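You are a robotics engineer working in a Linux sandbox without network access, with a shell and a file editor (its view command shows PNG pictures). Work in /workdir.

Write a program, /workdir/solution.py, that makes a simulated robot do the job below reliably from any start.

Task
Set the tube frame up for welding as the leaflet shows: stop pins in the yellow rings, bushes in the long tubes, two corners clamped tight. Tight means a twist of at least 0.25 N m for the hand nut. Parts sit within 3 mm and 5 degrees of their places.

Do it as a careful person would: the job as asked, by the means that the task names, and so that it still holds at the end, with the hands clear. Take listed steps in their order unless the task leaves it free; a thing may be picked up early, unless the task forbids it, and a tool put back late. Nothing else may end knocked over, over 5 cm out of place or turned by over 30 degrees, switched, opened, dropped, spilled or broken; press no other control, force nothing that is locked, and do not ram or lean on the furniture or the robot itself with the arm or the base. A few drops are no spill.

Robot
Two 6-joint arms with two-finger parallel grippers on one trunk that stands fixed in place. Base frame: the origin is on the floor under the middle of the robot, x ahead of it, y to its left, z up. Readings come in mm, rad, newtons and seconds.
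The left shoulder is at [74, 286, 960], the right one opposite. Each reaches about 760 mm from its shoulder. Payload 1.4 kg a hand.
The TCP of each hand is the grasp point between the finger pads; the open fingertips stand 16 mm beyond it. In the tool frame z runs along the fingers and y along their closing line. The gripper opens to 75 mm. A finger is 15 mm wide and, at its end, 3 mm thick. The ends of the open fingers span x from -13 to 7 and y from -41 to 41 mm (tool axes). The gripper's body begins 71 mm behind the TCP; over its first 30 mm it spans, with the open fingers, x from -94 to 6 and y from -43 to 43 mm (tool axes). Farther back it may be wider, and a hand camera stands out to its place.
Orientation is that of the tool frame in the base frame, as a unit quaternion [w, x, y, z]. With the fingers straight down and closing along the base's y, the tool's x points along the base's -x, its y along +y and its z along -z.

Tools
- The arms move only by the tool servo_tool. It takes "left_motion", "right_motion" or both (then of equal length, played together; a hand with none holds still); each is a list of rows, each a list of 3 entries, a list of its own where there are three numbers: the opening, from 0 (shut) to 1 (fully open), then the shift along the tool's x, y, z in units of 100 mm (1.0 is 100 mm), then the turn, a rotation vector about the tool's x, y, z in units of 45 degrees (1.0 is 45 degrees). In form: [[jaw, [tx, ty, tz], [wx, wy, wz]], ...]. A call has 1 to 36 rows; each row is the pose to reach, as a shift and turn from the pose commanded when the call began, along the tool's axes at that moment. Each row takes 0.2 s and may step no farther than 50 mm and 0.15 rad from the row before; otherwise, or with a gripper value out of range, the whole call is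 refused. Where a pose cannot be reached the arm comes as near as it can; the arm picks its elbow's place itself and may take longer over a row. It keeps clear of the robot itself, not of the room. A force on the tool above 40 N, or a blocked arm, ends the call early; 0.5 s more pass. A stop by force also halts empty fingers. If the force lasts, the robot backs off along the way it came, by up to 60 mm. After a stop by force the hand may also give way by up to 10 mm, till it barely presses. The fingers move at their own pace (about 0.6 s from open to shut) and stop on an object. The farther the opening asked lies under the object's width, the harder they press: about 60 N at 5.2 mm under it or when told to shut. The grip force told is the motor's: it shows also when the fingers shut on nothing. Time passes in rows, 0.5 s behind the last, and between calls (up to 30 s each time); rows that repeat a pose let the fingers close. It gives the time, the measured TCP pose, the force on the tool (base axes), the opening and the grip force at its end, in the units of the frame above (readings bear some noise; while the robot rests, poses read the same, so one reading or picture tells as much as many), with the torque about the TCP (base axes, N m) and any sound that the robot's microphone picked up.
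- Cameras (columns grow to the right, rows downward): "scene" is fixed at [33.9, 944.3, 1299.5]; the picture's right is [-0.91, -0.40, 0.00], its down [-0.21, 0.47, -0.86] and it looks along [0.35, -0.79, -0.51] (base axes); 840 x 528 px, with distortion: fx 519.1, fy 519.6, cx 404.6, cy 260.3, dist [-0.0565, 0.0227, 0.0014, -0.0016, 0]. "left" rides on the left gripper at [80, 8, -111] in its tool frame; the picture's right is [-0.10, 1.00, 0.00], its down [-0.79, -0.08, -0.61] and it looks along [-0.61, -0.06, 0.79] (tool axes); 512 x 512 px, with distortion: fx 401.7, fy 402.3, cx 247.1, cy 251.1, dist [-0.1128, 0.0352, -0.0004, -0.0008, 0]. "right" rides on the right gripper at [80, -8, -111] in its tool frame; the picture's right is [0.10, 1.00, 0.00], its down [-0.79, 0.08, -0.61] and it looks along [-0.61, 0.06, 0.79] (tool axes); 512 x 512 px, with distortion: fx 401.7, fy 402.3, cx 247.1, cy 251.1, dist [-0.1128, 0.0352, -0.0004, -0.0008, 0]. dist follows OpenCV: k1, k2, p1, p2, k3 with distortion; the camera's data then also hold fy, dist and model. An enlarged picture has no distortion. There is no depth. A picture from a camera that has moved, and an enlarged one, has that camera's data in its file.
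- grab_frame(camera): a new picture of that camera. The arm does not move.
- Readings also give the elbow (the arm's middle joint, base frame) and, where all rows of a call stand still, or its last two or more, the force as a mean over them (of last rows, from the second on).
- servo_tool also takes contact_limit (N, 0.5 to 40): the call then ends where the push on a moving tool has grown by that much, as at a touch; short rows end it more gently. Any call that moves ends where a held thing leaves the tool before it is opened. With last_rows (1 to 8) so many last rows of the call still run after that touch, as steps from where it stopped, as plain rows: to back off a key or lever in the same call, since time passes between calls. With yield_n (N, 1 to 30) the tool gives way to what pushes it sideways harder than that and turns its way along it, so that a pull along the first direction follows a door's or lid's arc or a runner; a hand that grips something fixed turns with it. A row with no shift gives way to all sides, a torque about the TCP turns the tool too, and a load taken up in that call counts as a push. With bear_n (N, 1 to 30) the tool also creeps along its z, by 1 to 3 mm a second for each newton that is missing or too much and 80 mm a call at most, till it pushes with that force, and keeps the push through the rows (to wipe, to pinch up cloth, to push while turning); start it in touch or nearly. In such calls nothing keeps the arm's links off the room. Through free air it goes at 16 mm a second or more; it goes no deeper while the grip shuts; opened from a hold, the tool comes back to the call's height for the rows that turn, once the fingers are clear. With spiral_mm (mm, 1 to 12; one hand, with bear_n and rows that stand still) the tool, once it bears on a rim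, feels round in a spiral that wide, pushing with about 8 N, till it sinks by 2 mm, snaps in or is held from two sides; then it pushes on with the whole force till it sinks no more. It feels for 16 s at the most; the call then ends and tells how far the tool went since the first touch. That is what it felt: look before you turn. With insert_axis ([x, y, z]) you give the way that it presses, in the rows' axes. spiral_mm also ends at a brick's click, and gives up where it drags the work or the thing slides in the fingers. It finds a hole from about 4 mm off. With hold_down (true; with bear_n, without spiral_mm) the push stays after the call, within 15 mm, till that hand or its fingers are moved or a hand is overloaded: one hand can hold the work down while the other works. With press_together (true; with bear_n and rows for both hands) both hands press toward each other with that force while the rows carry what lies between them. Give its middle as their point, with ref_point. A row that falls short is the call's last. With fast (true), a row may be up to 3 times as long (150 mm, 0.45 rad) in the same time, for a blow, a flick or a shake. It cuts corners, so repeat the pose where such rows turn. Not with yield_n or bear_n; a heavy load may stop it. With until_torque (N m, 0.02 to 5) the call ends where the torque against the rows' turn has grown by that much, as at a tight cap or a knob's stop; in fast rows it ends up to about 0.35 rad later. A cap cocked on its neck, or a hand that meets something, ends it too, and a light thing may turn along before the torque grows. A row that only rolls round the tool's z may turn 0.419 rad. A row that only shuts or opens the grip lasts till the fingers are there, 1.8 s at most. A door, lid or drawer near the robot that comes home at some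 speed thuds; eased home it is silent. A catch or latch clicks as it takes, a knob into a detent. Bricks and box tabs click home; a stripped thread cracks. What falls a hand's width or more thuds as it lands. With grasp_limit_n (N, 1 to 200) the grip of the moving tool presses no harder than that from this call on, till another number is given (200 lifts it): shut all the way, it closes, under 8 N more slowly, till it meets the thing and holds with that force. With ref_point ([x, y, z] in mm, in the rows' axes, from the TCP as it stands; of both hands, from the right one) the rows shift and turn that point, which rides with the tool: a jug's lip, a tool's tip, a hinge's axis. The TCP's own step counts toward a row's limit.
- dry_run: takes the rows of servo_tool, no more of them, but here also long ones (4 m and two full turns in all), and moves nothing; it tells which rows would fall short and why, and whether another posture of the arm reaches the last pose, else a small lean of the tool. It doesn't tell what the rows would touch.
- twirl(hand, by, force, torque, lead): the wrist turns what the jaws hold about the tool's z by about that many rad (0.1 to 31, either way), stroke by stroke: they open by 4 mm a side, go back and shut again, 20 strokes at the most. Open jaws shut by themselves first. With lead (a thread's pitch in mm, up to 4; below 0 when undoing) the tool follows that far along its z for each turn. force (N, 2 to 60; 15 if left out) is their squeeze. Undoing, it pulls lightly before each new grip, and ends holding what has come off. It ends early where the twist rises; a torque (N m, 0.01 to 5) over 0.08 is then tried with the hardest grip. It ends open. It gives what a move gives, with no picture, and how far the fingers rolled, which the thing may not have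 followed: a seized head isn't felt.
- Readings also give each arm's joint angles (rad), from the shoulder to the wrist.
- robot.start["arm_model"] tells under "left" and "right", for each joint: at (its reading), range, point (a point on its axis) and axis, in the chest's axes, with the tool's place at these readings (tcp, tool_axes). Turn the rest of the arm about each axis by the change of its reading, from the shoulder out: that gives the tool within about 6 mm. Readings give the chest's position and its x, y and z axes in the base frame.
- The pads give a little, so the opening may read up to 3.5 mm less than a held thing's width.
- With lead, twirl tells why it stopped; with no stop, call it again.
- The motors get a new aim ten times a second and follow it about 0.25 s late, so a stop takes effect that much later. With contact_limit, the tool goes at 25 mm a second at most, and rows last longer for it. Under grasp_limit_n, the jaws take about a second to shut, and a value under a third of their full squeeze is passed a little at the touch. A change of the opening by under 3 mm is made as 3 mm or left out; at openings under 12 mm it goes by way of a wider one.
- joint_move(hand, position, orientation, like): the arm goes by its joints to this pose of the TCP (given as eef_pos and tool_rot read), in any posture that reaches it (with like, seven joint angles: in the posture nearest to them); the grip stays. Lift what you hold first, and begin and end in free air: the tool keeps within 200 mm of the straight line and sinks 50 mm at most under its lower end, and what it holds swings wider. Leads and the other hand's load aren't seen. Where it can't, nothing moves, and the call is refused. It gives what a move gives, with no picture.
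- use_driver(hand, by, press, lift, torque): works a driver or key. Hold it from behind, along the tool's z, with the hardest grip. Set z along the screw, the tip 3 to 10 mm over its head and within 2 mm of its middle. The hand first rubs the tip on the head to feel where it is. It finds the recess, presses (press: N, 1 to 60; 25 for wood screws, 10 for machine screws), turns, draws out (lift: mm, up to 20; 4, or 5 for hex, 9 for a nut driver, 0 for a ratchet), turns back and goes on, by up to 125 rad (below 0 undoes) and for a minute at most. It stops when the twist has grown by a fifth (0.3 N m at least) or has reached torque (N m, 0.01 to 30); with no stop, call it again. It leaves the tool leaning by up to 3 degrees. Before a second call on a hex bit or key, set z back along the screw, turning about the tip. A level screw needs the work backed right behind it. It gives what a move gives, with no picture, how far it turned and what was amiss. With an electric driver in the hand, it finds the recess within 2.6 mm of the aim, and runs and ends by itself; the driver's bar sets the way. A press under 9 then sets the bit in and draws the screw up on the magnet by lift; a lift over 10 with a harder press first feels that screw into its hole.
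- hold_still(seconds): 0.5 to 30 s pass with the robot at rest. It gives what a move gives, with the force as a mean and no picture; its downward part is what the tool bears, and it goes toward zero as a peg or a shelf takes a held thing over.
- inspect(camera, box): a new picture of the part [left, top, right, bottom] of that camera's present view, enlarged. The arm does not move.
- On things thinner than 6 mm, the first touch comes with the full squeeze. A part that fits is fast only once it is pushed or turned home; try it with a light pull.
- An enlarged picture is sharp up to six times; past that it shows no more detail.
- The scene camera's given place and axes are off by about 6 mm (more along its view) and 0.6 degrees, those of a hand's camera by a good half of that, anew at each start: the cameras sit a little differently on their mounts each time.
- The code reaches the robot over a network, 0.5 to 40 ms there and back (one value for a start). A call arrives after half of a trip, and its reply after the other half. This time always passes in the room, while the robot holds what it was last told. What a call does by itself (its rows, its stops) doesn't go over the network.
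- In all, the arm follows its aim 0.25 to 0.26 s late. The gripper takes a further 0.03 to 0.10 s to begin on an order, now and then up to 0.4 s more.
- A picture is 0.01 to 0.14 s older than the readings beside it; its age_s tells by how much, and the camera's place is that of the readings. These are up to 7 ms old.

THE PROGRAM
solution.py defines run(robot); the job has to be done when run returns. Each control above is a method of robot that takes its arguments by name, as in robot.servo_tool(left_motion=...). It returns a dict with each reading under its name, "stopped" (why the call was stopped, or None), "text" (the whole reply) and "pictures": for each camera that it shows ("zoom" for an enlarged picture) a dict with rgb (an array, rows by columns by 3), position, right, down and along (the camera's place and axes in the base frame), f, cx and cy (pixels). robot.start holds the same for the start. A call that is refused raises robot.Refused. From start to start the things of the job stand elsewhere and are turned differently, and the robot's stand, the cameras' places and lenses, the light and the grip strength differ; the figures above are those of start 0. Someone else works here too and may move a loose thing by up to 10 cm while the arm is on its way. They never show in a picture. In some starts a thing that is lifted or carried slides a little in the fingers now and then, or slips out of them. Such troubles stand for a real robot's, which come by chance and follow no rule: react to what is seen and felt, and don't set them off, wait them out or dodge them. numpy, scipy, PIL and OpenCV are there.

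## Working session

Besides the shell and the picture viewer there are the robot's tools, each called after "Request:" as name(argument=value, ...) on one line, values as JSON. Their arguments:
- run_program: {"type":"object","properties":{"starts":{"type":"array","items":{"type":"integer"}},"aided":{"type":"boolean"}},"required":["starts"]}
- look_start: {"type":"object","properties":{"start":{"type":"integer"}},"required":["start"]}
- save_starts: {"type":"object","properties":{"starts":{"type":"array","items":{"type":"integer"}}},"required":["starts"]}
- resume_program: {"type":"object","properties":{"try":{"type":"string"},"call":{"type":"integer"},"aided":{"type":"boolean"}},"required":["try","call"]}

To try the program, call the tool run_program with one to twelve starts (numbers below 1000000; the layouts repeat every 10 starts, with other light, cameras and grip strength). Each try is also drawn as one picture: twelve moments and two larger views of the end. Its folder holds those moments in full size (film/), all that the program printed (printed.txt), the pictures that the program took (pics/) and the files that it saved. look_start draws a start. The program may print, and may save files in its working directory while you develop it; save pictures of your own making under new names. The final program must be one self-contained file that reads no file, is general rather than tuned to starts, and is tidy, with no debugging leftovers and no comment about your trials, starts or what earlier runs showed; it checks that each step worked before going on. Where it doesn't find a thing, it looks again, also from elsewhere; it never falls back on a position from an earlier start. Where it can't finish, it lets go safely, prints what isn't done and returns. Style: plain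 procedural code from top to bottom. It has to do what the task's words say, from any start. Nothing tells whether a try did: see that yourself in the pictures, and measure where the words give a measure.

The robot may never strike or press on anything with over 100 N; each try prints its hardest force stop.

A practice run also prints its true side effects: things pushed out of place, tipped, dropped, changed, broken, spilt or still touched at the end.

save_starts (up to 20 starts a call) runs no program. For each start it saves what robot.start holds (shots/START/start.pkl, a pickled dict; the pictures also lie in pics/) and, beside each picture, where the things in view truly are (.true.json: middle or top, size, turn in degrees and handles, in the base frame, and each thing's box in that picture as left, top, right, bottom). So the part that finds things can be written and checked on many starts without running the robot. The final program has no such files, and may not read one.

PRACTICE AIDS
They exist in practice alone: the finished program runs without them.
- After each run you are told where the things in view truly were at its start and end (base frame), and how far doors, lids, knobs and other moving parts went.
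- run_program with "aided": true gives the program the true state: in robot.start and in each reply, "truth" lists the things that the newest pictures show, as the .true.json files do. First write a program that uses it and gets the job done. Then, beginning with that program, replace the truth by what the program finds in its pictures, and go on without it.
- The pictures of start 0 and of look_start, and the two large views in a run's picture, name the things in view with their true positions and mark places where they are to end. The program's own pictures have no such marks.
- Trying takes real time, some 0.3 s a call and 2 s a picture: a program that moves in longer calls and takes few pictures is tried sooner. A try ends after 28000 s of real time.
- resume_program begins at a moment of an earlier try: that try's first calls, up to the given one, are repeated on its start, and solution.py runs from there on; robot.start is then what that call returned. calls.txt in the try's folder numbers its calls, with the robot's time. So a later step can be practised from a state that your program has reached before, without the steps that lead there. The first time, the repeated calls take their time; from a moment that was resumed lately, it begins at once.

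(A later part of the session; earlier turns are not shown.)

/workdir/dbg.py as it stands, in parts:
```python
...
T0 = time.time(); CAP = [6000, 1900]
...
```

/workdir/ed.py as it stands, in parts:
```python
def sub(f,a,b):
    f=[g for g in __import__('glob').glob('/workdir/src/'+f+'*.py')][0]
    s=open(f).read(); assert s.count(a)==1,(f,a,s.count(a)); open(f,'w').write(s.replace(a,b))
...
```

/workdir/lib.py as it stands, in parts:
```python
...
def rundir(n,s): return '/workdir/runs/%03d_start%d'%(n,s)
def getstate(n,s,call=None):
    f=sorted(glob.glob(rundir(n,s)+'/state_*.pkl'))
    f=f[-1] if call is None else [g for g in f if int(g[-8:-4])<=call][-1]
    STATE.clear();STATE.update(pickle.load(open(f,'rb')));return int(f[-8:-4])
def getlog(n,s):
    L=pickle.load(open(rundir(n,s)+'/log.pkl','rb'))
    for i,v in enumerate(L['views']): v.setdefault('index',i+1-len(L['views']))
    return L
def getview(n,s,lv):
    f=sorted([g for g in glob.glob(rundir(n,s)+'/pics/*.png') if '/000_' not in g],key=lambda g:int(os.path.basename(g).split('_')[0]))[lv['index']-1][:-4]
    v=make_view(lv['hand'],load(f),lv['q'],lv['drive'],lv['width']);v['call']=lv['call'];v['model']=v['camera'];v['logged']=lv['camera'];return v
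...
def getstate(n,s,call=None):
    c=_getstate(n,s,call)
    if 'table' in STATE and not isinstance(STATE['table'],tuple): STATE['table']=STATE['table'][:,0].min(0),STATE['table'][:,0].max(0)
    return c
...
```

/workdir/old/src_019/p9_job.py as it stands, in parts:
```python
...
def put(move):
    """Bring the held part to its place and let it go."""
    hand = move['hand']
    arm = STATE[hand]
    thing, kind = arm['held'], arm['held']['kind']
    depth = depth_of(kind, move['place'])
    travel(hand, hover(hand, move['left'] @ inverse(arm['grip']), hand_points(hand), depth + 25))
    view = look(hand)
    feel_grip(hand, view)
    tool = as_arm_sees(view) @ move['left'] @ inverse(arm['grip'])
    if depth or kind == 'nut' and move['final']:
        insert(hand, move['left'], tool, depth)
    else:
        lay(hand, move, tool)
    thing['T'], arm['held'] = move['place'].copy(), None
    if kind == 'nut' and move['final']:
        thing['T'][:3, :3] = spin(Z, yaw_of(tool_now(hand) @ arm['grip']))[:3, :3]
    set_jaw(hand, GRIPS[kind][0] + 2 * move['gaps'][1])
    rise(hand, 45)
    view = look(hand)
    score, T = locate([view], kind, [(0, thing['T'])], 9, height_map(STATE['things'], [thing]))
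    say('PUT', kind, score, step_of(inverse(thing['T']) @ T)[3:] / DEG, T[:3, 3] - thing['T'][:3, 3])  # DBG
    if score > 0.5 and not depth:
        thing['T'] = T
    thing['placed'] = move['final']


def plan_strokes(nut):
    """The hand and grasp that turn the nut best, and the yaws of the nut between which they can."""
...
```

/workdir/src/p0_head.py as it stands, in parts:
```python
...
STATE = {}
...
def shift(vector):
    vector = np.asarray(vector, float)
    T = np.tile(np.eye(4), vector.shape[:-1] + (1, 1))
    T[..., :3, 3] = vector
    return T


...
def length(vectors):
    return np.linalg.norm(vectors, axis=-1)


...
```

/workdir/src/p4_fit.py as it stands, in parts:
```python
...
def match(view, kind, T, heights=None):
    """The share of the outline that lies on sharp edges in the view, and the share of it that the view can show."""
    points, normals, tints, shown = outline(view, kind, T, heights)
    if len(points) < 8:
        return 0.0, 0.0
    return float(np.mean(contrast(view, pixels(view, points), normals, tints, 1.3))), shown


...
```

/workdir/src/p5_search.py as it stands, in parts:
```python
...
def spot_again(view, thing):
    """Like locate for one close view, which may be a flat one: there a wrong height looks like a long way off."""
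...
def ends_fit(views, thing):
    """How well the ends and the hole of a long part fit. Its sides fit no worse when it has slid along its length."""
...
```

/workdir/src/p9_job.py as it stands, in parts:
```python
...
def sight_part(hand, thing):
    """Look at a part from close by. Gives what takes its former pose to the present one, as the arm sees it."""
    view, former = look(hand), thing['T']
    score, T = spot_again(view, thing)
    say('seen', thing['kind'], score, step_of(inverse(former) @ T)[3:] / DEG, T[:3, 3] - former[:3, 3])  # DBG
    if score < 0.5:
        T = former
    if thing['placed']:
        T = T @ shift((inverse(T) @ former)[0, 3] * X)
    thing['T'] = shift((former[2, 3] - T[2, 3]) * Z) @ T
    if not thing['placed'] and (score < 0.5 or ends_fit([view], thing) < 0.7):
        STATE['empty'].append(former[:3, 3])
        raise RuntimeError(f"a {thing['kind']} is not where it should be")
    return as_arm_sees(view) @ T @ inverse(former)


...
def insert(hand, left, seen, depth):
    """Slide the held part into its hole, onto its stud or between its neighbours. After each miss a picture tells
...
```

```bash
cd /workdir; cat v.sh; cat lib.py; cat t75.py; grep -n "def ends_fit" -A32 src/p5_search.py; grep -n "def spot_again" -A22 src/p5_search.py
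```

```text
#!/bin/bash
# v.sh run start lo hi [exclude-regex]
awk -v lo=$3 -v hi=$4 '/^\[/{c=substr($1,2)+0; if(c>=lo&&c<=hi){$2="";$3="";print}}' /workdir/runs/$(printf %03d $1)_start$2/log.txt | grep -v -E "checkpoint|${5:-zzzz}" | sed 's/np.float64//; s/\([0-9]\.[0-9][0-9]\)[0-9]*/\1/g; s/[a-z]* joints allow a turn[^|]*//' | tr -s ' ' | cut -c1-${6:-140}
import pickle,json,glob,time,sys,os
for _f in sorted(glob.glob('/workdir/src/p*.py')): exec(compile(open(_f).read(),_f,'exec'))
np.set_printoptions(precision=2,suppress=True,linewidth=220)
def tcp(r,h):
    w,x,y,z=r[h+'_tool_rot'];T=shift(r[h+'_eef_pos']);T[:3,:3]=Rotation.from_quat([x,y,z,w]).as_matrix();return T
def mk(p,R):
    T=shift(p);T[:3,:3]=R;return T
def load(f):
    p=json.load(open(f+'.json'));p['rgb']=cv2.imread(f+'.png')[...,::-1].copy();return p
def readcam(p):
    R=np.stack([p['right'],p['down'],p['along']],1);u,_,v=np.linalg.svd(R);return mk(p['position'],u@v)
def truth(s):
    T={}
    for c in('scene','left','right'):
        for t in json.load(open(f'/workdir/shots/{s}/pics/000_{c}.true.json'))['things']: T[(t['name'],tuple(t['centre']))]=t
    return list(T.values())
def kind_of(n): return n if 'tube' in n else n.split()[-1]
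def tile(ims,nc,sc=1):
    ims=[cv2.resize(np.clip(i,0,255).astype(np.uint8),None,fx=sc,fy=sc,interpolation=cv2.INTER_AREA if sc<1 else cv2.INTER_CUBIC) for i in ims]
    H=max(i.shape[0] for i in ims);W=max(i.shape[1] for i in ims);o=np.zeros((H*((len(ims)+nc-1)//nc),W*nc,3),np.uint8)
    for k,i in enumerate(ims):o[k//nc*H:k//nc*H+i.shape[0],k%nc*W:k%nc*W+i.shape[1]]=i if i.ndim==3 else i[...,None]
    return o[...,::-1]
def loadv(s):
    S,V=pickle.load(open(f'/tmp/v{s}.pkl','rb'));STATE.clear();STATE.update(S)
    return V
def mosaic(V,z,x0=-420,x1=420,y0=-760,y1=760,cell=1.5,best=True):
    xs=np.arange(x1,x0,-cell);ys=np.arange(y1,y0,-cell);P=np.stack(np.broadcast_arrays(xs[:,None],ys[None],z+0.),-1);acc=0;W=0
    for v in V:
        uv=pixels(v,P);d=P-v['camera'][:3,3];w=visible(v,uv)*(-d[...,2]/length(d))**(12 if best else 1)*(d@v['camera'][:3,2]>0)
        acc=acc+w[...,None]*colours_at(v,uv);W=W+w
    return acc/np.maximum(W,1e-12)[...,None]
PLATE={0:(480,100),1:(380,-200),2:(530,50),3:(480,100),4:(530,50),5:(430,100),6:(480,100),7:(380,-200),8:(480,100),9:(530,50)}
def draw(v,kind,T,heights=None,im=None,sc=1,col=(0,255,0)):
    p,n,t,_=outline(v,kind,T,heights)
    for a in pixels(v,p): cv2.circle(im,tuple(np.round(((a+.5)*sc-.5)*16).astype(int)),12,col,-1,cv2.LINE_AA,4)
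def crop(v,kind,T,heights=None,size=150,mm=None):
    c=pixels(v,T[None,:3,3])[0];r=v['K'][0,0]*(mm or np.abs(np.vstack(SHAPES[kind]['solids'])).max()*1.3+8)/length(T[:3,3]-v['camera'][:3,3]);s=size/2/r
    M=np.array([[s,0,size/2-s*c[0]],[0,s,size/2-s*c[1]]]);im=np.clip(255*(np.maximum(cv2.warpAffine(v['rgb']/FINE,M,(size,size),flags=cv2.INTER_CUBIC),0)/255)**.7,0,255).astype(np.uint8)
    p,n,t,_=outline(v,kind,T,heights)
    for a in pixels(v,p): cv2.circle(im,tuple(np.round((M@[*a,1])*16).astype(int).tolist()),10,(0,255,0),-1,cv2.LINE_AA,4)
    return im
def fileview(f,h='right',width=75):
    p=load(f);return make_view(h,p,unchain(inverse(shoulder(h))@readcam(p)@inverse(MOUNT[h])),0.,width)
def snap_to(v,k,T0,H=None,r=12,gap=3.):
    p,n,ti,_=outline(v,k,T0,H);d=np.stack(np.meshgrid(np.arange(-r,r+.1,1.),np.arange(-r,r+.1,1.),[0]),-1).reshape(-1,3)
    return shift(d[contrast(v,pixels(v,p+d[:,None]),n,ti,gap).mean(1).argmax()])@T0
def rundir(n,s): return '/workdir/runs/%03d_start%d'%(n,s)
def getstate(n,s,call=None):
    f=sorted(glob.glob(rundir(n,s)+'/state_*.pkl'))
    f=f[-1] if call is None else [g for g in f if int(g[-8:-4])<=call][-1]
    STATE.clear();STATE.update(pickle.load(open(f,'rb')));return int(f[-8:-4])
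def getlog(n,s):
    L=pickle.load(open(rundir(n,s)+'/log.pkl','rb'))
    for i,v in enumerate(L['views']): v.setdefault('index',i+1-len(L['views']))
    return L
def getview(n,s,lv):
    f=sorted([g for g in glob.glob(rundir(n,s)+'/pics/*.png') if '/000_' not in g],key=lambda g:int(os.path.basename(g).split('_')[0]))[lv['index']-1][:-4]
    v=make_view(lv['hand'],load(f),lv['q'],lv['drive'],lv['width']);v['call']=lv['call'];v['model']=v['camera'];v['logged']=lv['camera'];return v
def versus(s,things):
    TR=truth(s%10);o={}
    for p in things:
        k=p['kind'];tr=[t for t in TR if kind_of(t['name'])==k];c=p['T'][:3,3]+[*PLATE[s%10],774];t=min(tr,key=lambda t:length(t['centre']-c)) if tr else None
        e=length(t['centre']-c) if t else 99
        o.setdefault(k,[]).append('%.2f:%s%s'%(p.get('score',0),'%.0f'%e if e<20 else '(%d,%d)'%tuple(p['T'][:2,3]),'' if p['T'][2,2]>.9 else 'L%.1f'%p['T'][2,2])+('!' if e<20 and (t['tilt']>5)!=(p['T'][2,2]<.9) else ''))
    return ' | '.join(k[:5]+' '+' '.join(v) for k,v in o.items())
def getviews(n,s,lo=0,hi=10**6):
    V=[]
    for lv in getlog(n,s)['views']:
        if lo<=lv['call']<=hi: v=getview(n,s,lv);v['camera']=v['logged'];V.append(v)
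    return V
def pic(v): return np.clip(255*(np.maximum(v['rgb']/FINE,0)/255)**.7,0,255).astype(np.uint8)
_getstate=getstate
def getstate(n,s,call=None):
    c=_getstate(n,s,call)
    if 'table' in STATE and not isinstance(STATE['table'],tuple): STATE['table']=STATE['table'][:,0].min(0),STATE['table'][:,0].max(0)
    return c
_getstate2=getstate
def getstate(n,s,call=None):
    c=_getstate2(n,s,call);STATE.setdefault('empty',[]);STATE.setdefault('drags',[]);return c
from lib import *
import re
n=int(sys.argv[1])
for s in map(int,sys.argv[2:]):
    L=open(rundir(n,s)+'/log.txt').read().split('\n');log=getlog(n,s);out=[]
    for i,l in enumerate(L):
        m=re.match(r'\[(\d+) .*MOVE (long tube|short tube|bar) \[([^\]]*)\]',l)
        if not m: continue
        c=int(m[1]);getstate(n,s,c);p=np.array(m[3].split(),float)
        t=min(STATE['things'],key=lambda t:length(t['T'][:3,3]-p))
        seen=[x for x in L[i:i+30] if ' seen ' in x]
        if not seen: continue
        c2=int(seen[0].split()[0][1:]);lv=[v for v in log['views'] if v['call']==c2][0]
        v=getview(n,s,lv);v['camera']=v['logged'];H=height_map(STATE['things'],[t])
        sc,T=spot_again(v,t);r='%s %.2f/%.2f:'%(m[2][0],sc,ends_fit([v],t['kind'],T,H))
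        T0=t['T']
        for d in (-70,-25,25,70):
            t['T']=T0@shift(d*X);sc,T=spot_again(v,t)
            r+=' %.1f/%.1f'%(sc,ends_fit([v],t['kind'],T,H)) if sc>.5 else ' -'
        out.append(r)
        if len(out)>7: break
    print(s,' | '.join(out))
52:def ends_fit(views, thing):
53-    """How well the ends and the hole of a long part fit. Its sides fit no worse when it has slid along its length."""
54-    kind, T, fits = thing['kind'], thing['T'], [np.ones(4)]
55-    for view in views if span_of(kind) else []:
56-        points, normals, tints, _ = outline(view, kind, T, height_map(STATE['things'], [thing]))
57-        uv = pixels(view, points)
58-        runs = pixels(view, points + T[:3, 0]) - uv
59-        crosswise = abs((runs * normals).sum(1)) > 0.3 * length(runs)
60-        fits.append(contrast(view, uv[crosswise], normals[crosswise], tints[crosswise], 2))
61-    return np.concatenate(fits).mean()
62-
63-
64-def locate(views, kind, guesses, radius, heights):
65-    """The part's pose near one of the guesses, each a (bonus, pose), and its score of about 1 for a clear fit."""
66-    views = best_views(views, kind, guesses[0][1], heights)
67-    if not views:
68-        return 0.0, guesses[0][1]
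69-    slid = sorted(((bonus, *slide(views, kind, T, square(radius, 3), 3, heights)) for bonus, T in guesses),
70-                  key=lambda found: -found[0] - found[1])
71-    results = []
72-    for bonus, _, T in slid[:4]:
73-        fits = [refine([view], kind, T, shift(T[:3, 3]), doubt_of(kind, T, 2.5, 0.7), heights) for view in views]
74-        scores, shown = np.array([match(view, kind, fit, heights) for view, fit in zip(views, fits)]).T
75-        best = fits[np.argmax(scores * np.minimum(shown, 0.7) - 0.03 * np.arange(len(fits)))]
76-        best[2, 3] = T[2, 3]
77-        results.append((bonus + scores @ shown / (shown.sum() + 0.08), bonus, best))
78-    score, bonus, T = max(results, key=lambda found: found[0])
79-    return score - bonus, T
80-
81-
82-def ways_to_rest(kind, spot, yaw, support):
83-    """Guesses for a part seen at the spot; yaw is known for long parts only. Rare ways have a malus."""
84-    shape, guesses = SHAPES[kind], []
41:def spot_again(view, thing):
42-    """Like locate for one close view, which may be a flat one: there a wrong height looks like a long way off."""
43-    kind, T, heights = thing['kind'], thing['T'], height_map(STATE['things'], [thing])
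44-    ray = unit(T[:3, 3] - view['camera'][:3, 3])
45-    across = unit(np.cross(ray, Z))
46-    up = np.cross(across, ray)
47-    T = slide([view], kind, T, square(8, 2, across, up * [1, 1, 0.3] / (up ** 2 @ [1, 1, 0.3])), 2, heights)[1]
48-    T = refine([view], kind, T, shift(T[:3, 3]), doubt_of(kind, T, 2, 1.1), heights)
49-    return match(view, kind, T, heights)[0], T
50-
51-
52-def ends_fit(views, thing):
53-    """How well the ends and the hole of a long part fit. Its sides fit no worse when it has slid along its length."""
54-    kind, T, fits = thing['kind'], thing['T'], [np.ones(4)]
55-    for view in views if span_of(kind) else []:
56-        points, normals, tints, _ = outline(view, kind, T, height_map(STATE['things'], [thing]))
57-        uv = pixels(view, points)
58-        runs = pixels(view, points + T[:3, 0]) - uv
59-        crosswise = abs((runs * normals).sum(1)) > 0.3 * length(runs)
60-        fits.append(contrast(view, uv[crosswise], normals[crosswise], tints[crosswise], 2))
61-    return np.concatenate(fits).mean()
62-
63-
```

```bash
cd /workdir; ./v.sh 024 79 440 545 'trim|sight|shove|settled' 220; echo; ./v.sh 024 74 495 545 'trim|sight|shove|settled' 220
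```

```text
awk: fatal: cannot open file `/workdir/runs/020_start79/log.txt' for reading: No such file or directory
awk: fatal: cannot open file `/workdir/runs/020_start74/log.txt' for reading: No such file or directory
```

```bash
cd /workdir; ./v.sh 24 79 440 545 'trim|sight|shove|settled' 220; echo; ./v.sh 24 74 495 545 'trim|sight|shove|settled' 220; echo; ./v.sh 24 70 330 350 'trim|sight|shove|settled' 220; ./v.sh 24 70 655 675 'trim|sight|shove|settled' 220
```

```text
[445 closed 24.8 [-0.03 -0.22 -0.55 -0.25 -0.23 0.21]
[448 grip 0.6 0.98 [ 0.28 0.35 2.27 -0.45]
[454 dip [ 2.12 -0.7 6.31] [-0.2 -0.6 -8.34 -0.29 0.62 -0.06] [-0.06 0.17 -1.07 0.88 -0.33 -0.19]
[455 pushed [ 1.09 -0.33 -0.97 -0.41 0.79 -0.16] [-0.09 -0.56 0.8 -1.36 -0.27 -0.13]
[460 PUT short tube 1.03 [-0. -0. 0.19] [ 1.69 0.42 -0.08]
[460 MOVE short tube [-130.86 469.98 -21.5 ] [ -0. -125.3] left 2.2 [34/0>35/0 gaps [8, 8]]
[462 seen short tube 1.07 [-0. -0. -0.] [-1.01 0.74 -1.45]
[462 MISHAP a short tube is not where it should be
[470 REVIEWED 3 {'short tube': 0} [('short tube', (0.95), array([-132., 469., -22.]), array([-0., -0., 1.]))]
[470 MOVE short tube [-132.48 469.05 -21.5 ] [ -0. -125.3] left 2.2 [35/0>35/0 gaps [8, 8]]
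[473 seen short tube 1.07 [-0. -0. 0.01] [ 0.08 1.69 -1.77]
[473 MISHAP a short tube is not where it should be
[481 REVIEWED 3 {'short tube': 0} [('short tube', (0.83), array([-132., 469., -22.]), array([-0., 0., 1.]))]
[481 MOVE short tube [-132.24 469.14 -21.5 ] [ -0. -125.3] left 2.2 [34/0>35/0 gaps [8, 8]]
[483 seen short tube 1.08 [-0. -0. 0.01] [ 0.25 0.84 -1.86]
[483 MISHAP a short tube is not where it should be
[521 REVIEWED 17 {'short tube': 0} [('short tube', (0.75), array([-132., 497., -22.]), array([-0., -0., 1.]))]
[521 MOVE short tube [-131.64 497.02 -21.5 ] [ -0. -125.3] left 3.1 [47/0>47/0 gaps [8, 8]]
[523 seen short tube 0.85 [ 0. -0. -0.03] [-1.08 -4.86 -2.18]
[523 MISHAP a short tube is not where it should be
[536 REVIEWED 5 {'short tube': 0} [('short tube', (0.78), array([-131., 470., -22.]), array([-0., 0., 1.]))]
[536 MOVE short tube [-131.45 470.39 -21.5 ] [ -0. -125.3] left 2.7 [34/0>35/0 gaps [8, 8]]
[539 seen short tube 1.08 [-0. -0. -0.07] [-0.67 -0.01 -1.87]
[544 closed 24.7 [ 0.01 -0.19 -0.88 0.1 -0.63 -0.06]

[498 dip [3.19 0.18 8.25] [-2.87 -1.14 -4.35 -1.12 0.57 0.32] [ 0.13 0.25 -1.28 0.33 -0.3 -0.08]
[499 pushed [-0.25 0.65 11.73 -0.88 0.32 -0.09] [-0.06 -0.12 -0.18 -0.39 -0.51 -0.06]
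[500 pushed [ 1.31 0.65 -0.02 -0.78 -0.21 -0.12] [-0.07 0.29 -0.78 -0.08 -0.47 -0.07]
[504 PUT short tube 1.08 [ 0. -0. -0.14] [-1.26 0.5 0.65]
[504 MOVE short tube [ 86.75 480.27 -21.5 ] [-175. 75.] left 5.5 [-20/-6>-19/0 gaps [8, 8]]
[508 seen short tube 0.99 [ 0. 0. -0.2] [-1.36 0.92 -1.06]
[508 MISHAP a short tube is not where it should be
[516 REVIEWED 3 {'short tube': 0} [('short tube', (0.88), array([ 86., 479., -22.]), array([-0., -0., 1.]))]
[516 MOVE short tube [ 86.13 478.98 -21.5 ] [-175. 75.] left 5.5 [-20/-6>-19/0 gaps [8, 8]]
[519 seen short tube 1.08 [0. 0. 0.03] [ 1.9 0.85 -1.09]
[522 closed 24.9 [ 0.65 -0.38 0.61 0.23 -0.08 0.14]
[527 grip 1.0 1.02 [ 0.31 -0.15 1.26 -0.32]
[534 dip [-1.25 -4.67 6.15] [-6.44 -4.12 3.28 0.7 1.15 0.36] [-0.03 1.01 -0.36 0.35 -0.2 0.02]
[535 pushed [-7.22 -6.04 2.68 1.11 1.4 0.97] [-0.05 0.77 -0.26 -1.41 -0.35 -0.41]
[535 MISHAP a short tube did not come down at its place
[539 grip 1.01 1.05 [-0.94 0.05 1.04 -2.04]
[544 dip [-0.56 -2.01 4.98] [-0.75 -1.1 0.09 0.35 -1.01 -0. ] [-0.07 0.28 -0.34 -1.13 1.32 -0.16]

[331 dip [0.6 2.32 6.35] [ 0.78 -0.62 -7.38 0.2 0.18 0.07] [-0.1 0.65 -0.35 0.22 0.14 0.2 ]
[332 pushed [0.88 0.63 0.83 0.15 0.17 0.11] [-0.11 0.43 0.46 -0.64 0.14 0.2 ]
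[335 PUT pin 0.99 [0. 0. 0.] [ 0.11 -2.68 -0.03]
[335 MOVE long tube [107.52 256.1 -21.5 ] [-75.3 0. ] left 0.7 [20/0>20/0 gaps [8, 8]]
[337 seen long tube 1.09 [-0. -0. -0.02] [-1.22 0.08 -2.59]
[337 MISHAP a long tube is not where it should be
[346 REVIEWED 3 {'long tube': 0} [('long tube', (0.86), array([108., 256., -22.]), array([-0., 0., 1.]))]
[346 MOVE long tube [107.54 256.02 -21.5 ] [-75.3 0. ] left 0.7 [20/0>20/0 gaps [8, 8]]
[348 seen long tube 1.09 [ 0. -0. -0.12] [0.3 0.41 0.3 ]
[661 INSPECT long tube 0.97 [-75.17 -1.02 12.49] 89.64 1.03 0.36
[661 INSPECT long tube 0.99 [75.22 -0.43 12.4 ] -89.64 0.45 0.36
[661 INSPECT short tube 0.93 [ 1.08 125.57 12.5 ] 0.19 1.12 0.19
[661 INSPECT short tube 0.94 [ -1.2 -126.01 12.46] 179.87 1.39 0.13
[661 MOVE bar [ 10.68 -258.12 -27. ] [ 50. -100.] right 1.7 [29/0>29/0 gaps [8, 5]]
[663 seen bar 1.0 [0. 0. 0.21] [-2.41 -0.81 -2.16]
[663 MISHAP a bar is not where it should be
[673 REVIEWED 3 {'bar': 0} [('bar', (0.87), array([ 11., -258., -27.]), array([0., 0., 1.]))]
[673 MOVE bar [ 10.81 -258.11 -27. ] [ 50. -100.] right 1.7 [29/0>29/0 gaps [8, 5]]
```

```bash
cd /workdir; cat > t79.py <<'E'
from lib import *
import re
n=int(sys.argv[1])
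for s in map(int,sys.argv[2:]):
    L=open(rundir(n,s)+'/log.txt').read().split('\n');log=getlog(n,s);out=[]
    for i,l in enumerate(L):
        m=re.match(r'\[(\d+) .*MOVE (long tube|short tube|bar) \[([^\]]*)\]',l)
        if not m: continue
        c=int(m[1]);getstate(n,s,c);p=np.array(m[3].split(),float)
        t=min(STATE['things'],key=lambda t:length(t['T'][:3,3]-p))
        seen=[x for x in L[i:i+30] if ' seen ' in x]
        if not seen: continue
        c2=int(seen[0].split()[0][1:]);lv=[v for v in log['views'] if v['call']==c2][0]
        v=getview(n,s,lv);v['camera']=v['logged'];T0=t['T']
        sc,T=spot_again(v,t);t['T']=T;a=ends_fit([v],t);t['T']=shift((T0[2,3]-T[2,3])*Z)@T;b=ends_fit([v],t)
        r='%d%s %.2f %.2f(%.2f):'%(c2,m[2][0],sc,a,b)
        for d in (-70,-25,25,70):
            t['T']=T0@shift(d*X);sc,t['T']=spot_again(v,t)
            r+=' %.2f'%(ends_fit([v],t)) if sc>.5 else ' -'
        out.append(r)
    print(s,' | '.join(out))
E
(python3 t79.py 24 70 71 72 73 74 > /tmp/a.txt &  python3 t79.py 24 75 76 77 78 79 > /tmp/b.txt; wait); cat /tmp/a.txt /tmp/b.txt
```

```text
70 337l 1.09 1.08(0.13): 0.01 0.23 0.06 0.14 | 348l 1.09 1.02(0.99): -0.05 0.10 0.10 0.24 | 384l 0.98 0.90(0.90): 0.09 0.21 0.10 0.09 | 496s 1.09 1.03(1.06): - -0.02 0.04 0.42 | 517s 1.07 0.92(0.96): - -0.02 0.06 0.22 | 533s 1.09 1.04(1.06): 0.09 0.09 0.04 - | 663b 1.00 1.00(0.44): 0.53 1.00 0.14 0.73 | 676b 1.00 1.00(0.90): 0.51 0.17 - 0.64 | 699b 1.00 1.00(1.00): 0.28 0.25 1.00 -
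71 313l 1.09 1.09(1.08): 0.26 0.39 0.04 0.04 | 339l 1.09 1.07(1.07): 0.17 0.18 0.07 -0.01 | 403s 1.09 1.03(1.03): 0.17 0.24 0.24 - | 422s 1.08 1.00(1.08): - -0.02 0.08 0.15 | 441s 1.09 1.04(1.06): - 0.05 0.13 0.27 | 512b 1.00 1.00(1.00): - 0.10 0.17 0.30 | 539b 0.98 1.00(1.00): 0.15 0.15 0.11 -
72 341l 1.10 1.09(1.09): -0.04 0.16 0.12 0.13 | 369l 1.08 1.08(1.08): 0.72 0.15 0.40 0.07 | 465s 1.08 1.04(1.01): - 1.04 0.31 0.42 | 493s 1.08 0.99(1.06): 0.72 0.20 0.38 - | 602b 1.00 1.00(0.90): - 0.20 0.18 0.31 | 627b 1.00 1.00(0.96): - 0.61 0.99 0.38
73 497l 1.09 1.08(1.08): 0.05 0.34 0.08 0.11 | 517l 1.09 1.08(1.07): 0.02 0.08 0.14 0.17 | 593s 1.09 1.00(1.02): - 0.30 -0.07 0.32 | 613s 1.01 1.03(1.04): 0.31 0.16 0.07 - | 715b 0.97 0.99(0.98): - - 0.14 0.19 | 758b 0.98 0.99(0.78): 0.64 0.91 0.25 -
74 362l 1.07 1.04(1.04): -0.00 0.33 0.04 0.07 | 390l 1.08 1.04(1.06): 0.08 0.21 0.31 0.11 | 473s 1.09 1.07(1.07): 0.38 0.25 0.02 - | 508s 0.99 0.52(0.51): 0.08 -0.08 0.19 0.47 | 519s 1.08 0.91(0.91): 0.11 0.00 0.09 0.43 | 561s 1.07 0.75(0.72): 0.00 -0.01 0.11 0.34 | 583s 1.08 1.06(1.00): - 0.12 0.21 0.17 | 736b 0.94 1.00(1.00): 0.40 0.16 - - | 767b 1.00 1.00(1.00): - 1.00 - 0.39
75 373l 1.09 1.06(1.07): 0.19 0.18 0.34 0.04 | 396l 1.10 1.06(1.06): -0.02 0.32 0.04 0.27 | 548s 1.08 1.06(1.06): - 0.00 0.06 0.07 | 575s 1.09 1.02(1.06): 0.31 0.07 0.04 0.23 | 598s 1.08 1.01(1.04): 0.01 0.06 0.04 - | 787b 0.99 0.99(1.00): - 0.08 0.13 0.17 | 813b 1.00 1.00(1.00): - 0.10 0.06 -
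76 340l 1.09 1.08(1.08): -0.03 0.13 -0.02 0.07 | 367l 1.09 1.08(1.08): 0.18 0.26 0.44 -0.01 | 437s 1.09 1.01(1.03): - 0.04 0.15 0.25 | 461s 1.09 1.06(1.07): - 0.08 0.15 0.67 | 483s 1.08 1.02(1.02): 0.47 0.32 0.01 0.28 | 501s 1.08 0.99(1.02): 0.41 0.31 0.10 0.22 | 678b 1.00 1.00(1.00): - 0.09 0.12 0.30 | 728b 0.98 0.99(1.00): 0.34 0.93 0.36 -
77 263l 1.09 1.08(1.08): 0.11 0.35 0.10 0.07 | 290l 1.08 1.05(1.04): -0.03 0.16 0.28 0.09 | 313l 1.09 1.08(1.09): 0.90 0.09 0.29 0.03 | 337l 1.09 1.08(1.09): 0.18 0.16 0.18 0.11 | 357l 1.10 1.08(1.08): 0.19 0.28 0.10 0.04 | 444s 0.43 0.69(0.69): 0.01 -0.07 - - | 458s 1.09 1.05(1.06): 0.16 -0.09 0.01 - | 479s 1.09 1.09(1.09): 0.30 0.19 0.28 - | 504s 1.09 1.02(1.02): 0.27 -0.11 0.02 0.45 | 593b 0.98 1.00(0.90): - 0.12 0.16 0.59 | 655b 0.98 0.99(0.83): - 0.17 1.00 0.33
78 338l 1.08 1.08(1.08): 0.12 0.13 0.05 0.00 | 369l 1.09 1.07(1.07): 0.24 0.14 0.22 0.05 | 390l 1.09 1.08(1.09): 0.09 0.16 0.14 0.03 | 488s 1.08 0.97(1.02): - -0.03 0.08 0.06 | 509s 1.09 1.05(1.09): 0.27 0.16 0.01 - | 669b 0.99 1.00(1.00): 0.15 0.11 0.13 - | 708b 1.00 1.00(0.95): - 0.11 0.62 0.37
79 318l 1.09 1.07(1.08): 0.19 0.29 0.14 0.24 | 343l 1.09 1.04(1.08): 0.07 0.17 0.10 -0.03 | 439s 1.09 1.06(1.02): 0.25 0.15 0.01 - | 462s 1.07 1.09(0.69): 0.27 0.48 0.90 0.54 | 473s 1.07 1.03(0.61): 0.29 0.12 0.90 0.67 | 483s 1.08 1.05(0.61): 0.26 0.48 0.91 0.80 | 523s 0.85 0.38(0.01): - -0.09 1.03 0.71 | 539s 1.08 1.06(0.94): 0.44 0.38 0.84 0.74 | 640b 0.99 1.00(1.00): - 0.14 0.17 0.23 | 665b 0.89 0.89(0.93): 0.73 1.00 1.00 -
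```

```bash
cd /workdir; cat ed.py; cat > /tmp/e.py <<'E'
import sys; sys.path.insert(0,'/workdir')
from ed import *
sub('p9','''    thing['T'] = shift((former[2, 3] - T[2, 3]) * Z) @ T
    if not thing['placed'] and (score < 0.5 or ends_fit([view], thing) < 0.7):
''','''    thing['T'] = T
    gone = not thing['placed'] and (score < 0.5 or ends_fit([view], thing) < 0.65)
    thing['T'] = shift((former[2, 3] - T[2, 3]) * Z) @ T
    if gone:
''')
E
python3 /tmp/e.py; ./v.sh 24 76 540 680 'trim|sight|shove|settled' 200
```

```text
def sub(f,a,b):
    f=[g for g in __import__('glob').glob('/workdir/src/'+f+'*.py')][0]
    s=open(f).read(); assert s.count(a)==1,(f,a,s.count(a)); open(f,'w').write(s.replace(a,b))
def cut(f,a,z,b):
    f=[g for g in __import__('glob').glob('/workdir/src/'+f+'*.py')][0]
    s=open(f).read(); assert s.count(a)==1,(f,a,s.count(a)); i=s.index(a); j=s.index(z,i+1) if z else len(s); open(f,'w').write(s[:i]+b+s[j:])
[540 seen bush 0.98 [-0. -0. -0.] [ 0.86 -0.84 -1.18]
[543 closed 22.8 [ 0.75 -1.25 -1.21 0.23 -2.03 -0.13]
[547 grip 0.29 0.74 [-4.08 0.11 6.9 8.51]
[554 dip [ 1.45 -0.21 7.19] [-0.07 0.72 -1.32 1.15 0.03 0.13] [-0.35 1.13 -0.59 -0.29 -0.05 0.02]
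[555 pushed [ 4.02 -0.79 21.52 1.23 -0.78 0.28] [-0.23 1.22 -0.25 -0.67 -0.02 -0.03]
[556 grip 0.6 0.61 [-0.35 0.04 0.9 0.05]
[556 MISS 0 [4.27 2.58] -1.72 news [ 0. 0. -0.5]
[566 dip [ 0.83 -1.91 7.26] [-0.68 1.01 -0.59 1.1 -0.6 0.09] [-0.36 1.27 -0.72 -0.37 -0.03 0.04]
[567 pushed [ 3.32 -0.95 22.16 1.25 -1.33 0.29] [-0.21 1.19 -0.29 -0.76 -0.03 -0.04]
[568 grip 0.69 0.68 [-0.07 -0.07 0.14 -0.03]
[568 MISS 1 [3.34 1.46] -1.18 news [ 0. 0. -0.5]
[574 dip [2.02 0.08 7.72] [ 0.45 0.34 -0.59 1.27 -0.32 0.24] [-0.35 1.42 -0.7 -0.37 -0.06 -0.07]
[575 pushed [ 4.89 0.03 21.22 1.17 -1.2 0.19] [-0.29 1.2 -0.41 -0.38 0.06 -0.02]
[576 grip 0.64 0.66 [-0.29 0. 0.23 -0. ]
[576 MISS 2 [5.08 4.27] -2.31 news [ 0. 0. -0.5]
[584 dip [ 1.45 -0.33 8.06] [ 0.91 -0.75 -0.06 1.29 0.09 0.45] [-0.23 1.2 -0.6 -0.38 0.29 -0.15]
[585 pushed [ 5.16 -0.89 22.99 1.3 -0.88 0.46] [-0.23 1.43 -0.49 -0.32 0.29 -0.16]
[586 grip 0.63 0.64 [-0.18 0.04 0.28 0.05]
[586 MISS 3 [3.65 1.98] -1.01 news [ 0. 0. -0.03]
[594 dip [ 1.51 -0.17 7.48] [ 0.8 -0.65 -0.27 0.75 -1.37 0.4 ] [-0.2 1.23 -0.43 -0.3 0.1 -0.13]
[595 pushed [ 5.61 -0.19 20.72 0.68 -2.42 0.37] [-0.23 1.1 -0.27 0.01 0.15 -0.14]
[596 grip 0.57 0.56 [ 0.31 -0.06 -0.33 0.01]
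[596 MISS 4 [2.72 3.9 ] -3.36 news [ 0.46 0.4 -0.5 ]
[600 dip [1.11 0.27 7.82] [-0.32 0.57 -0.26 1.37 0.17 -0.72] [-0.37 1.46 -0.66 -0.26 0.11 -0.33]
[601 pushed [ 4.81 0.48 22.81 1.36 -0.96 -0.7 ] [-0.37 1.32 -0.45 -0.12 0.14 -0.36]
[602 grip 0.62 0.64 [-0.31 0.09 0.4 -0.02]
[602 MISS 5 [4.96 2.93] -1.47 news [-0.3 -0.26 -0.15]
[612 dip [ 1.19 -0.33 8.27] [ 1.72 -0.08 0.25 1.05 -2.17 -0.75] [-0.33 1.2 -0.14 -0.44 0.08 -0.32]
[613 pushed [ 5.55 0.55 21.37 0.92 -3.14 -0.79] [-0.35 1.28 -0.24 0.04 0.18 -0.32]
[614 grip 0.65 0.64 [ 0.15 0. -0.22 0. ]
[614 MISS 6 [5.54 5.28] -3.06 news [ 0.18 0.16 -0.5 ]
[617 dip [1.5 0.61 7.58] [-0.04 -0.45 0.2 0.89 0.12 -0.77] [-0.25 1.3 -0.66 -0.2 0.1 -0.22]
[618 pushed [ 5.59 -0.63 23.57 0.93 -1.25 -0.8 ] [-0.25 1.35 -0.63 0.25 0.08 -0.22]
[619 grip 0.68 0.68 [ 0.02 0. -0.05 0.03]
[619 MISS 7 [2.83 1.64] -1.17 news [-0.22 -0.19 0.57]
[620 MISHAP a bush would not go in
[624 grip 0.72 0.79 [ 0.24 -0.1 0.68 0.09]
[628 dip [-0.11 3.05 6.32] [ 0.92 -2.84 -9.63 0.72 -0.37 -0.62] [-0.37 0.7 -0.53 0.34 1.02 0.11]
[629 pushed [ 1.36 -3.68 2.41 0.99 -0.35 -1.13] [-0.32 1.28 -0.26 -1. 1.03 0.29]
[629 pushed [ 1.36 -3.68 2.41 0.99 -0.35 -1.13] [-0.32 1.28 -0.26 -1. 1.03 0.29]
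[633 PUT bush 0.97 [-0. -0. 0.] [-5.13 2.53 -0.72]
[633 MOVE bush [ 60.65 -536.34 -15. ] [75.85 0.16] right 2.9 [44/0>44/0 gaps [8, 8]]
[635 seen bush 0.97 [ 0. 0. -0.] [-5.16 3.15 -1.51]
[640 closed 22.6 [ 0.12 0.17 -2.01 0.2 0.47 0.29]
[644 grip 0.55 0.62 [-0.27 0.08 -0.5 0.08]
[649 dip [ 0.03 -0.01 2.88] [ 2.29 -0.74 -1.24 0.72 -0.4 -0.1 ] [-0.09 1.6 -0.97 0.55 0.42 0.25]
[650 pushed [ 8.54 -0.08 21.62 0.69 -2.01 -0.21] [-0.14 1.55 1.25 -0.74 0.42 0.27]
[651 grip 0.62 0.62 [-0.23 -0.02 0.27 0.04]
[651 MISS 0 [6.87 5.62] -1.4 news [ 0. 0. -0.5]
[661 dip [ 1.73 -0.3 6.06] [ 0.29 1.21 -0.64 0.62 0.05 -0.12] [-0.2 1.32 -0.59 -0.2 0.26 0.17]
[662 pushed [ 3.35 2.3 15.1 0.46 -0.61 -0.18] [-0.26 0.7 1.29 -1.2 0.37 0.17]
[663 pushed [ 4.51 2.05 0.57 0.55 -0.87 -0.01] [-0.26 1.07 -0.16 -0.6 0.28 0.03]
[666 PUT bush 0.99 [0. 0. 0.] [ 0.36 3.51 -1.28]
[676 INSPECT long tube 1.0 [75.77 0.31 12.5 ] -89.99 0.56 0.01
[676 INSPECT long tube 0.99 [-74.55 -0.82 12.52] 89.94 1.11 0.06
[676 INSPECT short tube 0.96 [ -0.37 -125.38 12.44] -179.62 0.39 0.38
[676 INSPECT short tube 0.99 [ 0.72 125.84 12.49] 0.22 0.9 0.22
[676 MOVE bar [-157.27 -109.44 -27. ] [-50. 100.] left 0.9 [0/0>0/0 gaps [5, 8]]
[678 seen bar 1.0 [-0. -0. -0.19] [-0.62 -0.5 -0.73]
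```

```bash
cd /workdir; ./v.sh 24 74 590 700 'trim|sight|shove|settled' 200; sed -n 1,80p src/p2_shapes.py
```

```text
[591 grip 0.88 1.01 [ 0.85 0.19 -0.21 -0.05]
[601 dip [1.2 1.09 3.72] [ 1.12 1.2 1.43 -0.75 0.47 0.59] [ 0.08 0.41 -0.67 -0.4 -0.03 0.12]
[602 pushed [ 7.67 4.89 23.44 -1.25 -1.45 0.77] [-0.03 0.51 0.61 -0.61 -0.44 0.04]
[603 grip 0.93 1.06 [-0.01 0.04 0.1 -0.25]
[603 MISS 0 [7.51 4.38] -2.09 news [ 0.26 0.53 -0.5 ]
[610 dip [2.1 0.92 8.04] [-0.03 1.12 0.23 -0.68 0.07 0.67] [ 0.01 0.66 -0.9 -0.39 0.29 0.07]
[611 pushed [ 1.07 0.75 14.4 -1.06 -0.39 0.8 ] [ 0.09 0.41 -0.28 -0.69 0.47 0.14]
[612 pushed [ 1.98 1.61 4.04 -1.18 -0.9 0.81] [ 0.03 0.43 -0.57 -0.96 0.33 0.11]
[613 pushed [ 2.52 0.8 3.79 -1.13 -0.97 0.88] [ 0.08 0.44 -0.66 -0.58 0.28 0.13]
[618 PUT short tube 1.0 [0. 0. 0.06] [0.25 0.44 0.05]
[618 MOVE bush [ -29.54 -369.4 -15. ] [-74.53 -0.72] right 0.7 [19/0>20/0 gaps [8, 8]]
[621 seen bush 0.99 [ 0. -0. -0.] [ 1.42 -0.2 -0.94]
[626 closed 22.7 [-0.84 0.03 -1.41 -0.65 -0.17 0.5 ]
[629 grip 1.0 1.0 [-0.11 0.24 0.51 -0.1 ]
[633 dip [1.4 0.55 5.36] [ 0.12 0.25 -2.06 0.34 0.52 0.13] [ 0.12 0.97 0. -0.5 0.29 0.05]
[634 pushed [ 0.59 0.13 20.92 0.25 0.11 0.23] [ 0.14 1.45 1. -1.97 0.3 0.02]
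[635 grip 1.0 1.0 [-0.02 0.07 0.07 -0.05]
[635 MISS 0 [0.77 0.19] -1.34 news [-0.28 0.28 -0.5 ]
[639 dip [1.63 0.26 6.57] [-0.65 -0.26 -1.27 0.23 0.33 0.01] [ 0.16 1.38 -0.96 0.29 -0.03 0.16]
[640 pushed [-0.38 1.42 21.21 0.1 0.07 0.01] [ 0.06 1.58 1.46 -2.33 -0.01 0.06]
[641 grip 1.0 1.0 [-0.04 0.04 0.05 0.04]
[641 MISS 1 [-0.54 0.01] -1.26 news [-0.48 1.05 -0.5 ]
[647 dip [1.86 0.09 7.24] [ 0.26 1.8 -1.4 -0.25 0.2 -0.1 ] [ 0.09 1.48 -0.88 0.32 -0.01 0.16]
[648 pushed [ 0.76 2.06 21.32 -0.29 -0. -0. ] [ 0.09 1.61 1.94 -2.73 -0.01 0.09]
[649 grip 1.0 1.0 [-0.06 0.03 0.09 0.01]
[649 MISS 2 [0.53 3.31] -1.36 news [ 0.21 -0.16 -0.5 ]
[654 dip [2.45 0.27 7.16] [-0.51 1.08 -1. 0.02 0.47 0.01] [ 0.11 1.19 -0.15 -0.21 0.35 0.05]
[655 pushed [-0.11 1.26 21.55 -0.07 0.1 0.02] [ 0.1 1.58 1.59 -2.44 0.36 0.05]
[656 grip 1.0 1.0 [ 0.03 0.01 -0. 0.06]
[656 MISS 3 [-2.22 0.59] -1.32 news [ 0.41 -0.54 -0.5 ]
[666 dip [2.68 0.66 7.63] [ 3.05 -0. -1.55 0.06 -0.63 0.09] [ 0.1 0.98 -0.75 0.21 -0.1 0.01]
[667 pushed [ 4.44 -0.71 9.02 0.21 -1.12 0.18] [ 0.1 0.59 0.09 -0.13 -0.33 -0.03]
[668 pushed [ 4.74 -1.24 -0.52 0.22 -1.15 0.21] [ 0.14 0.58 0.15 -0.74 -0.34 -0.02]
[671 PUT bush 0.97 [-0. 0. -0.] [ 1.9 2.54 -1.53]
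[671 MOVE bush [ -54.41 -440.75 -15. ] [74.41 -0.75] right 2.7 [43/0>44/0 gaps [8, 8]]
[673 seen bush 0.93 [ 0. -0. -0.] [-1.93 -3.55 -1.04]
[677 closed 22.7 [-0.25 0.09 -1.72 0.11 -0.68 0.28]
[681 grip 0.07 0.52 [-1.2 0.52 -0.27 -0.05]
[690 dip [ 1.31 -0.31 5.15] [ 2.23 1.67 -2.11 -0.31 -0.49 0.22] [ 0.15 1.1 -1. 0.34 -0.02 0.21]
[691 pushed [ 3.11 1.65 13.48 -0.42 -0.82 0.29] [ 0.18 0.86 -0.2 -0.3 0.07 0.18]
[692 pushed [ 3.72 2.01 0.2 -0.36 -0.95 0.25] [ 0.13 0.75 0.14 -0.76 -0.02 0.18]
[695 PUT bush 0.83 [-0. 0. -0.] [ 2.85 3.05 -1.23]
# ---------------------------------------------------------------- shapes

TABLE = -34.0
TALLEST = TABLE + 41
GRID = np.array([(x, y, 0) for x in range(-100, 101, 50) for y in range(-150, 151, 50)], float)
RINGED = np.array([(abs(x), abs(y)) in ((50, 150), (100, 100)) for x, y, _ in GRID])
STUDS = np.array([(50, -100, 0), (-50, 100, 0)], float)
STUD_TOP, PITCH = 60.0, 1.5
BRIGHT, STEEL = np.ones(3) / 3, np.zeros(3)


def circle(radius, z, count=32):
    angle = np.arange(count) * 2 * np.pi / count
    return np.stack([radius * np.cos(angle), radius * np.sin(angle), np.full(count, float(z))], 1)


def lathe(*profile):
    return np.vstack([circle(radius, z) for radius, z in profile])


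def box(xs, ys, zs):
    return np.array(list(itertools.product(xs, ys, zs)), float)


def tube_shape(half, holed):
    """A mitred square tube along x, its long side towards +y. Faces run anticlockwise seen from outside."""
    top = np.array([(half, 12.5, 12.5), (-half, 12.5, 12.5), (25 - half, -12.5, 12.5), (half - 25, -12.5, 12.5)])
    bottom = top * [1, 1, -1]
    faces = [(top, Z), (np.array([top[1], top[0], bottom[0], bottom[1]]), Y),
             (np.array([top[3], top[2], bottom[2], bottom[3]]), -Y)]
    faces += [(circle(8, 12.5)[::-1], Z)] * holed
    return dict(solids=[np.vstack([top, bottom])], faces=faces, tint=STEEL, hue=None, period=360,
                rests=[(0, 12.5), (90, 12.5), (-90, 12.5)])


def nut_solids():
    lobe = lathe((8, -0.8), (8, 13), (7, 14)) + [13, 0, 0]
    return [lathe((11, -15), (11, -1)), lathe((18.3, -1), (18.3, 13), (12, 15))] + list(
        carry(spin(Z, np.arange(6) * np.pi / 3), lobe))


def leaflet_shape():
    edge, rise = box((0,), (-211, 211), (0,)), np.array([150, 0, 260])
    strips = [np.vstack([edge + rise * k / 20, edge + rise * (k + 1) / 20]) for k in range(20)]
    return dict(solids=strips, seen=[np.vstack([edge, edge + rise])], faces=[], tint=BRIGHT, period=360, rests=[(0, 6)])


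# solids are convex; tint weighs the colours so that the part stands out from its surroundings; faces are brighter
# than what borders them when they look up; rests are (roll in degrees, height of the origin); period is the turn,
# in degrees, after which the upright part looks the same; shank is the length that sinks into a hole.
SHAPES = {
    'pin': dict(solids=[lathe((6.4, -20.5), (7.85, -18), (7.85, -1.5)), lathe((12, -1.5), (12, 16.5), (9.5, 20.5))],
                faces=[(circle(9.5, 20.5), Z), (circle(6.4, -20.5), -Z)], tint=STEEL, hue=None, period=0, shank=19,
                rests=[(0, 20.5), (90, 12), (180, 20.5)]),
    'bush': dict(solids=[lathe((6.4, -19), (7.85, -16.5), (7.85, 4)), lathe((12, 4), (12, 18), (11, 19))],
                 faces=[(circle(4, 19)[::-1], Z)], tint=np.array([.5, .5, -1]), hue=43, period=0, shank=23,
                 rests=[(0, 19), (79, 11), (180, 19)]),
    'washer': dict(solids=[lathe((13, -4.05), (13, 4.05))], tint=STEEL, hue=None, period=0,
                   faces=[(circle(13, 4.05), Z), (circle(5.2, 4.5)[::-1], Z)], rests=[(0, 4.5), (90, 13)]),
    'bar': dict(solids=[box((-50, 50), (-11, 11), (-7, 7))], faces=[(circle(5.6, 7)[::-1], Z)],
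                tint=np.array([1., -1, 0]), hue=22, period=180, rests=[(0, 7), (90, 11)]),
    'nut': dict(solids=nut_solids(), faces=[], tint=np.array([1., -1, 0]), hue=2, period=60,
                rests=[(0, 15), (90, 19.3), (60, 17.1), (180, 15)]),
    'long tube': tube_shape(137, True),
    'short tube': tube_shape(87, False),
    'rack': dict(solids=[box((-117, 117), (-45, 45), (-15, 15))], extras=[box((-137, 137), (-13, 13), (-5,))],
                 faces=[], tint=np.array([-1., 0, 1]), hue=213, period=180, rests=[(0, 15)]),
    'leaflet': leaflet_shape(),
}

# A finger's cross-sections from its tip: tool z, its back edge's x, its thickness. Its front edge lies at x = 7.
FINGER = np.array([(16, -5, 3), (9, -13, 3.5), (1, -20, 5), (-12, -30, 6.5), (-31, -45, 13), (-43, -58, 19),
                   (-52, -75, 23), (-56, -95, 24), (-70, -95, 26)], float)


def finger_solids(width):
    slices = [box((back, 7), (width / 2, width / 2 + thick), (z,)) for z, back, thick in FINGER]
    return [np.vstack(pair) * [1, side, 1] for side in (1, -1) for pair in zip(slices, slices[1:])]
```

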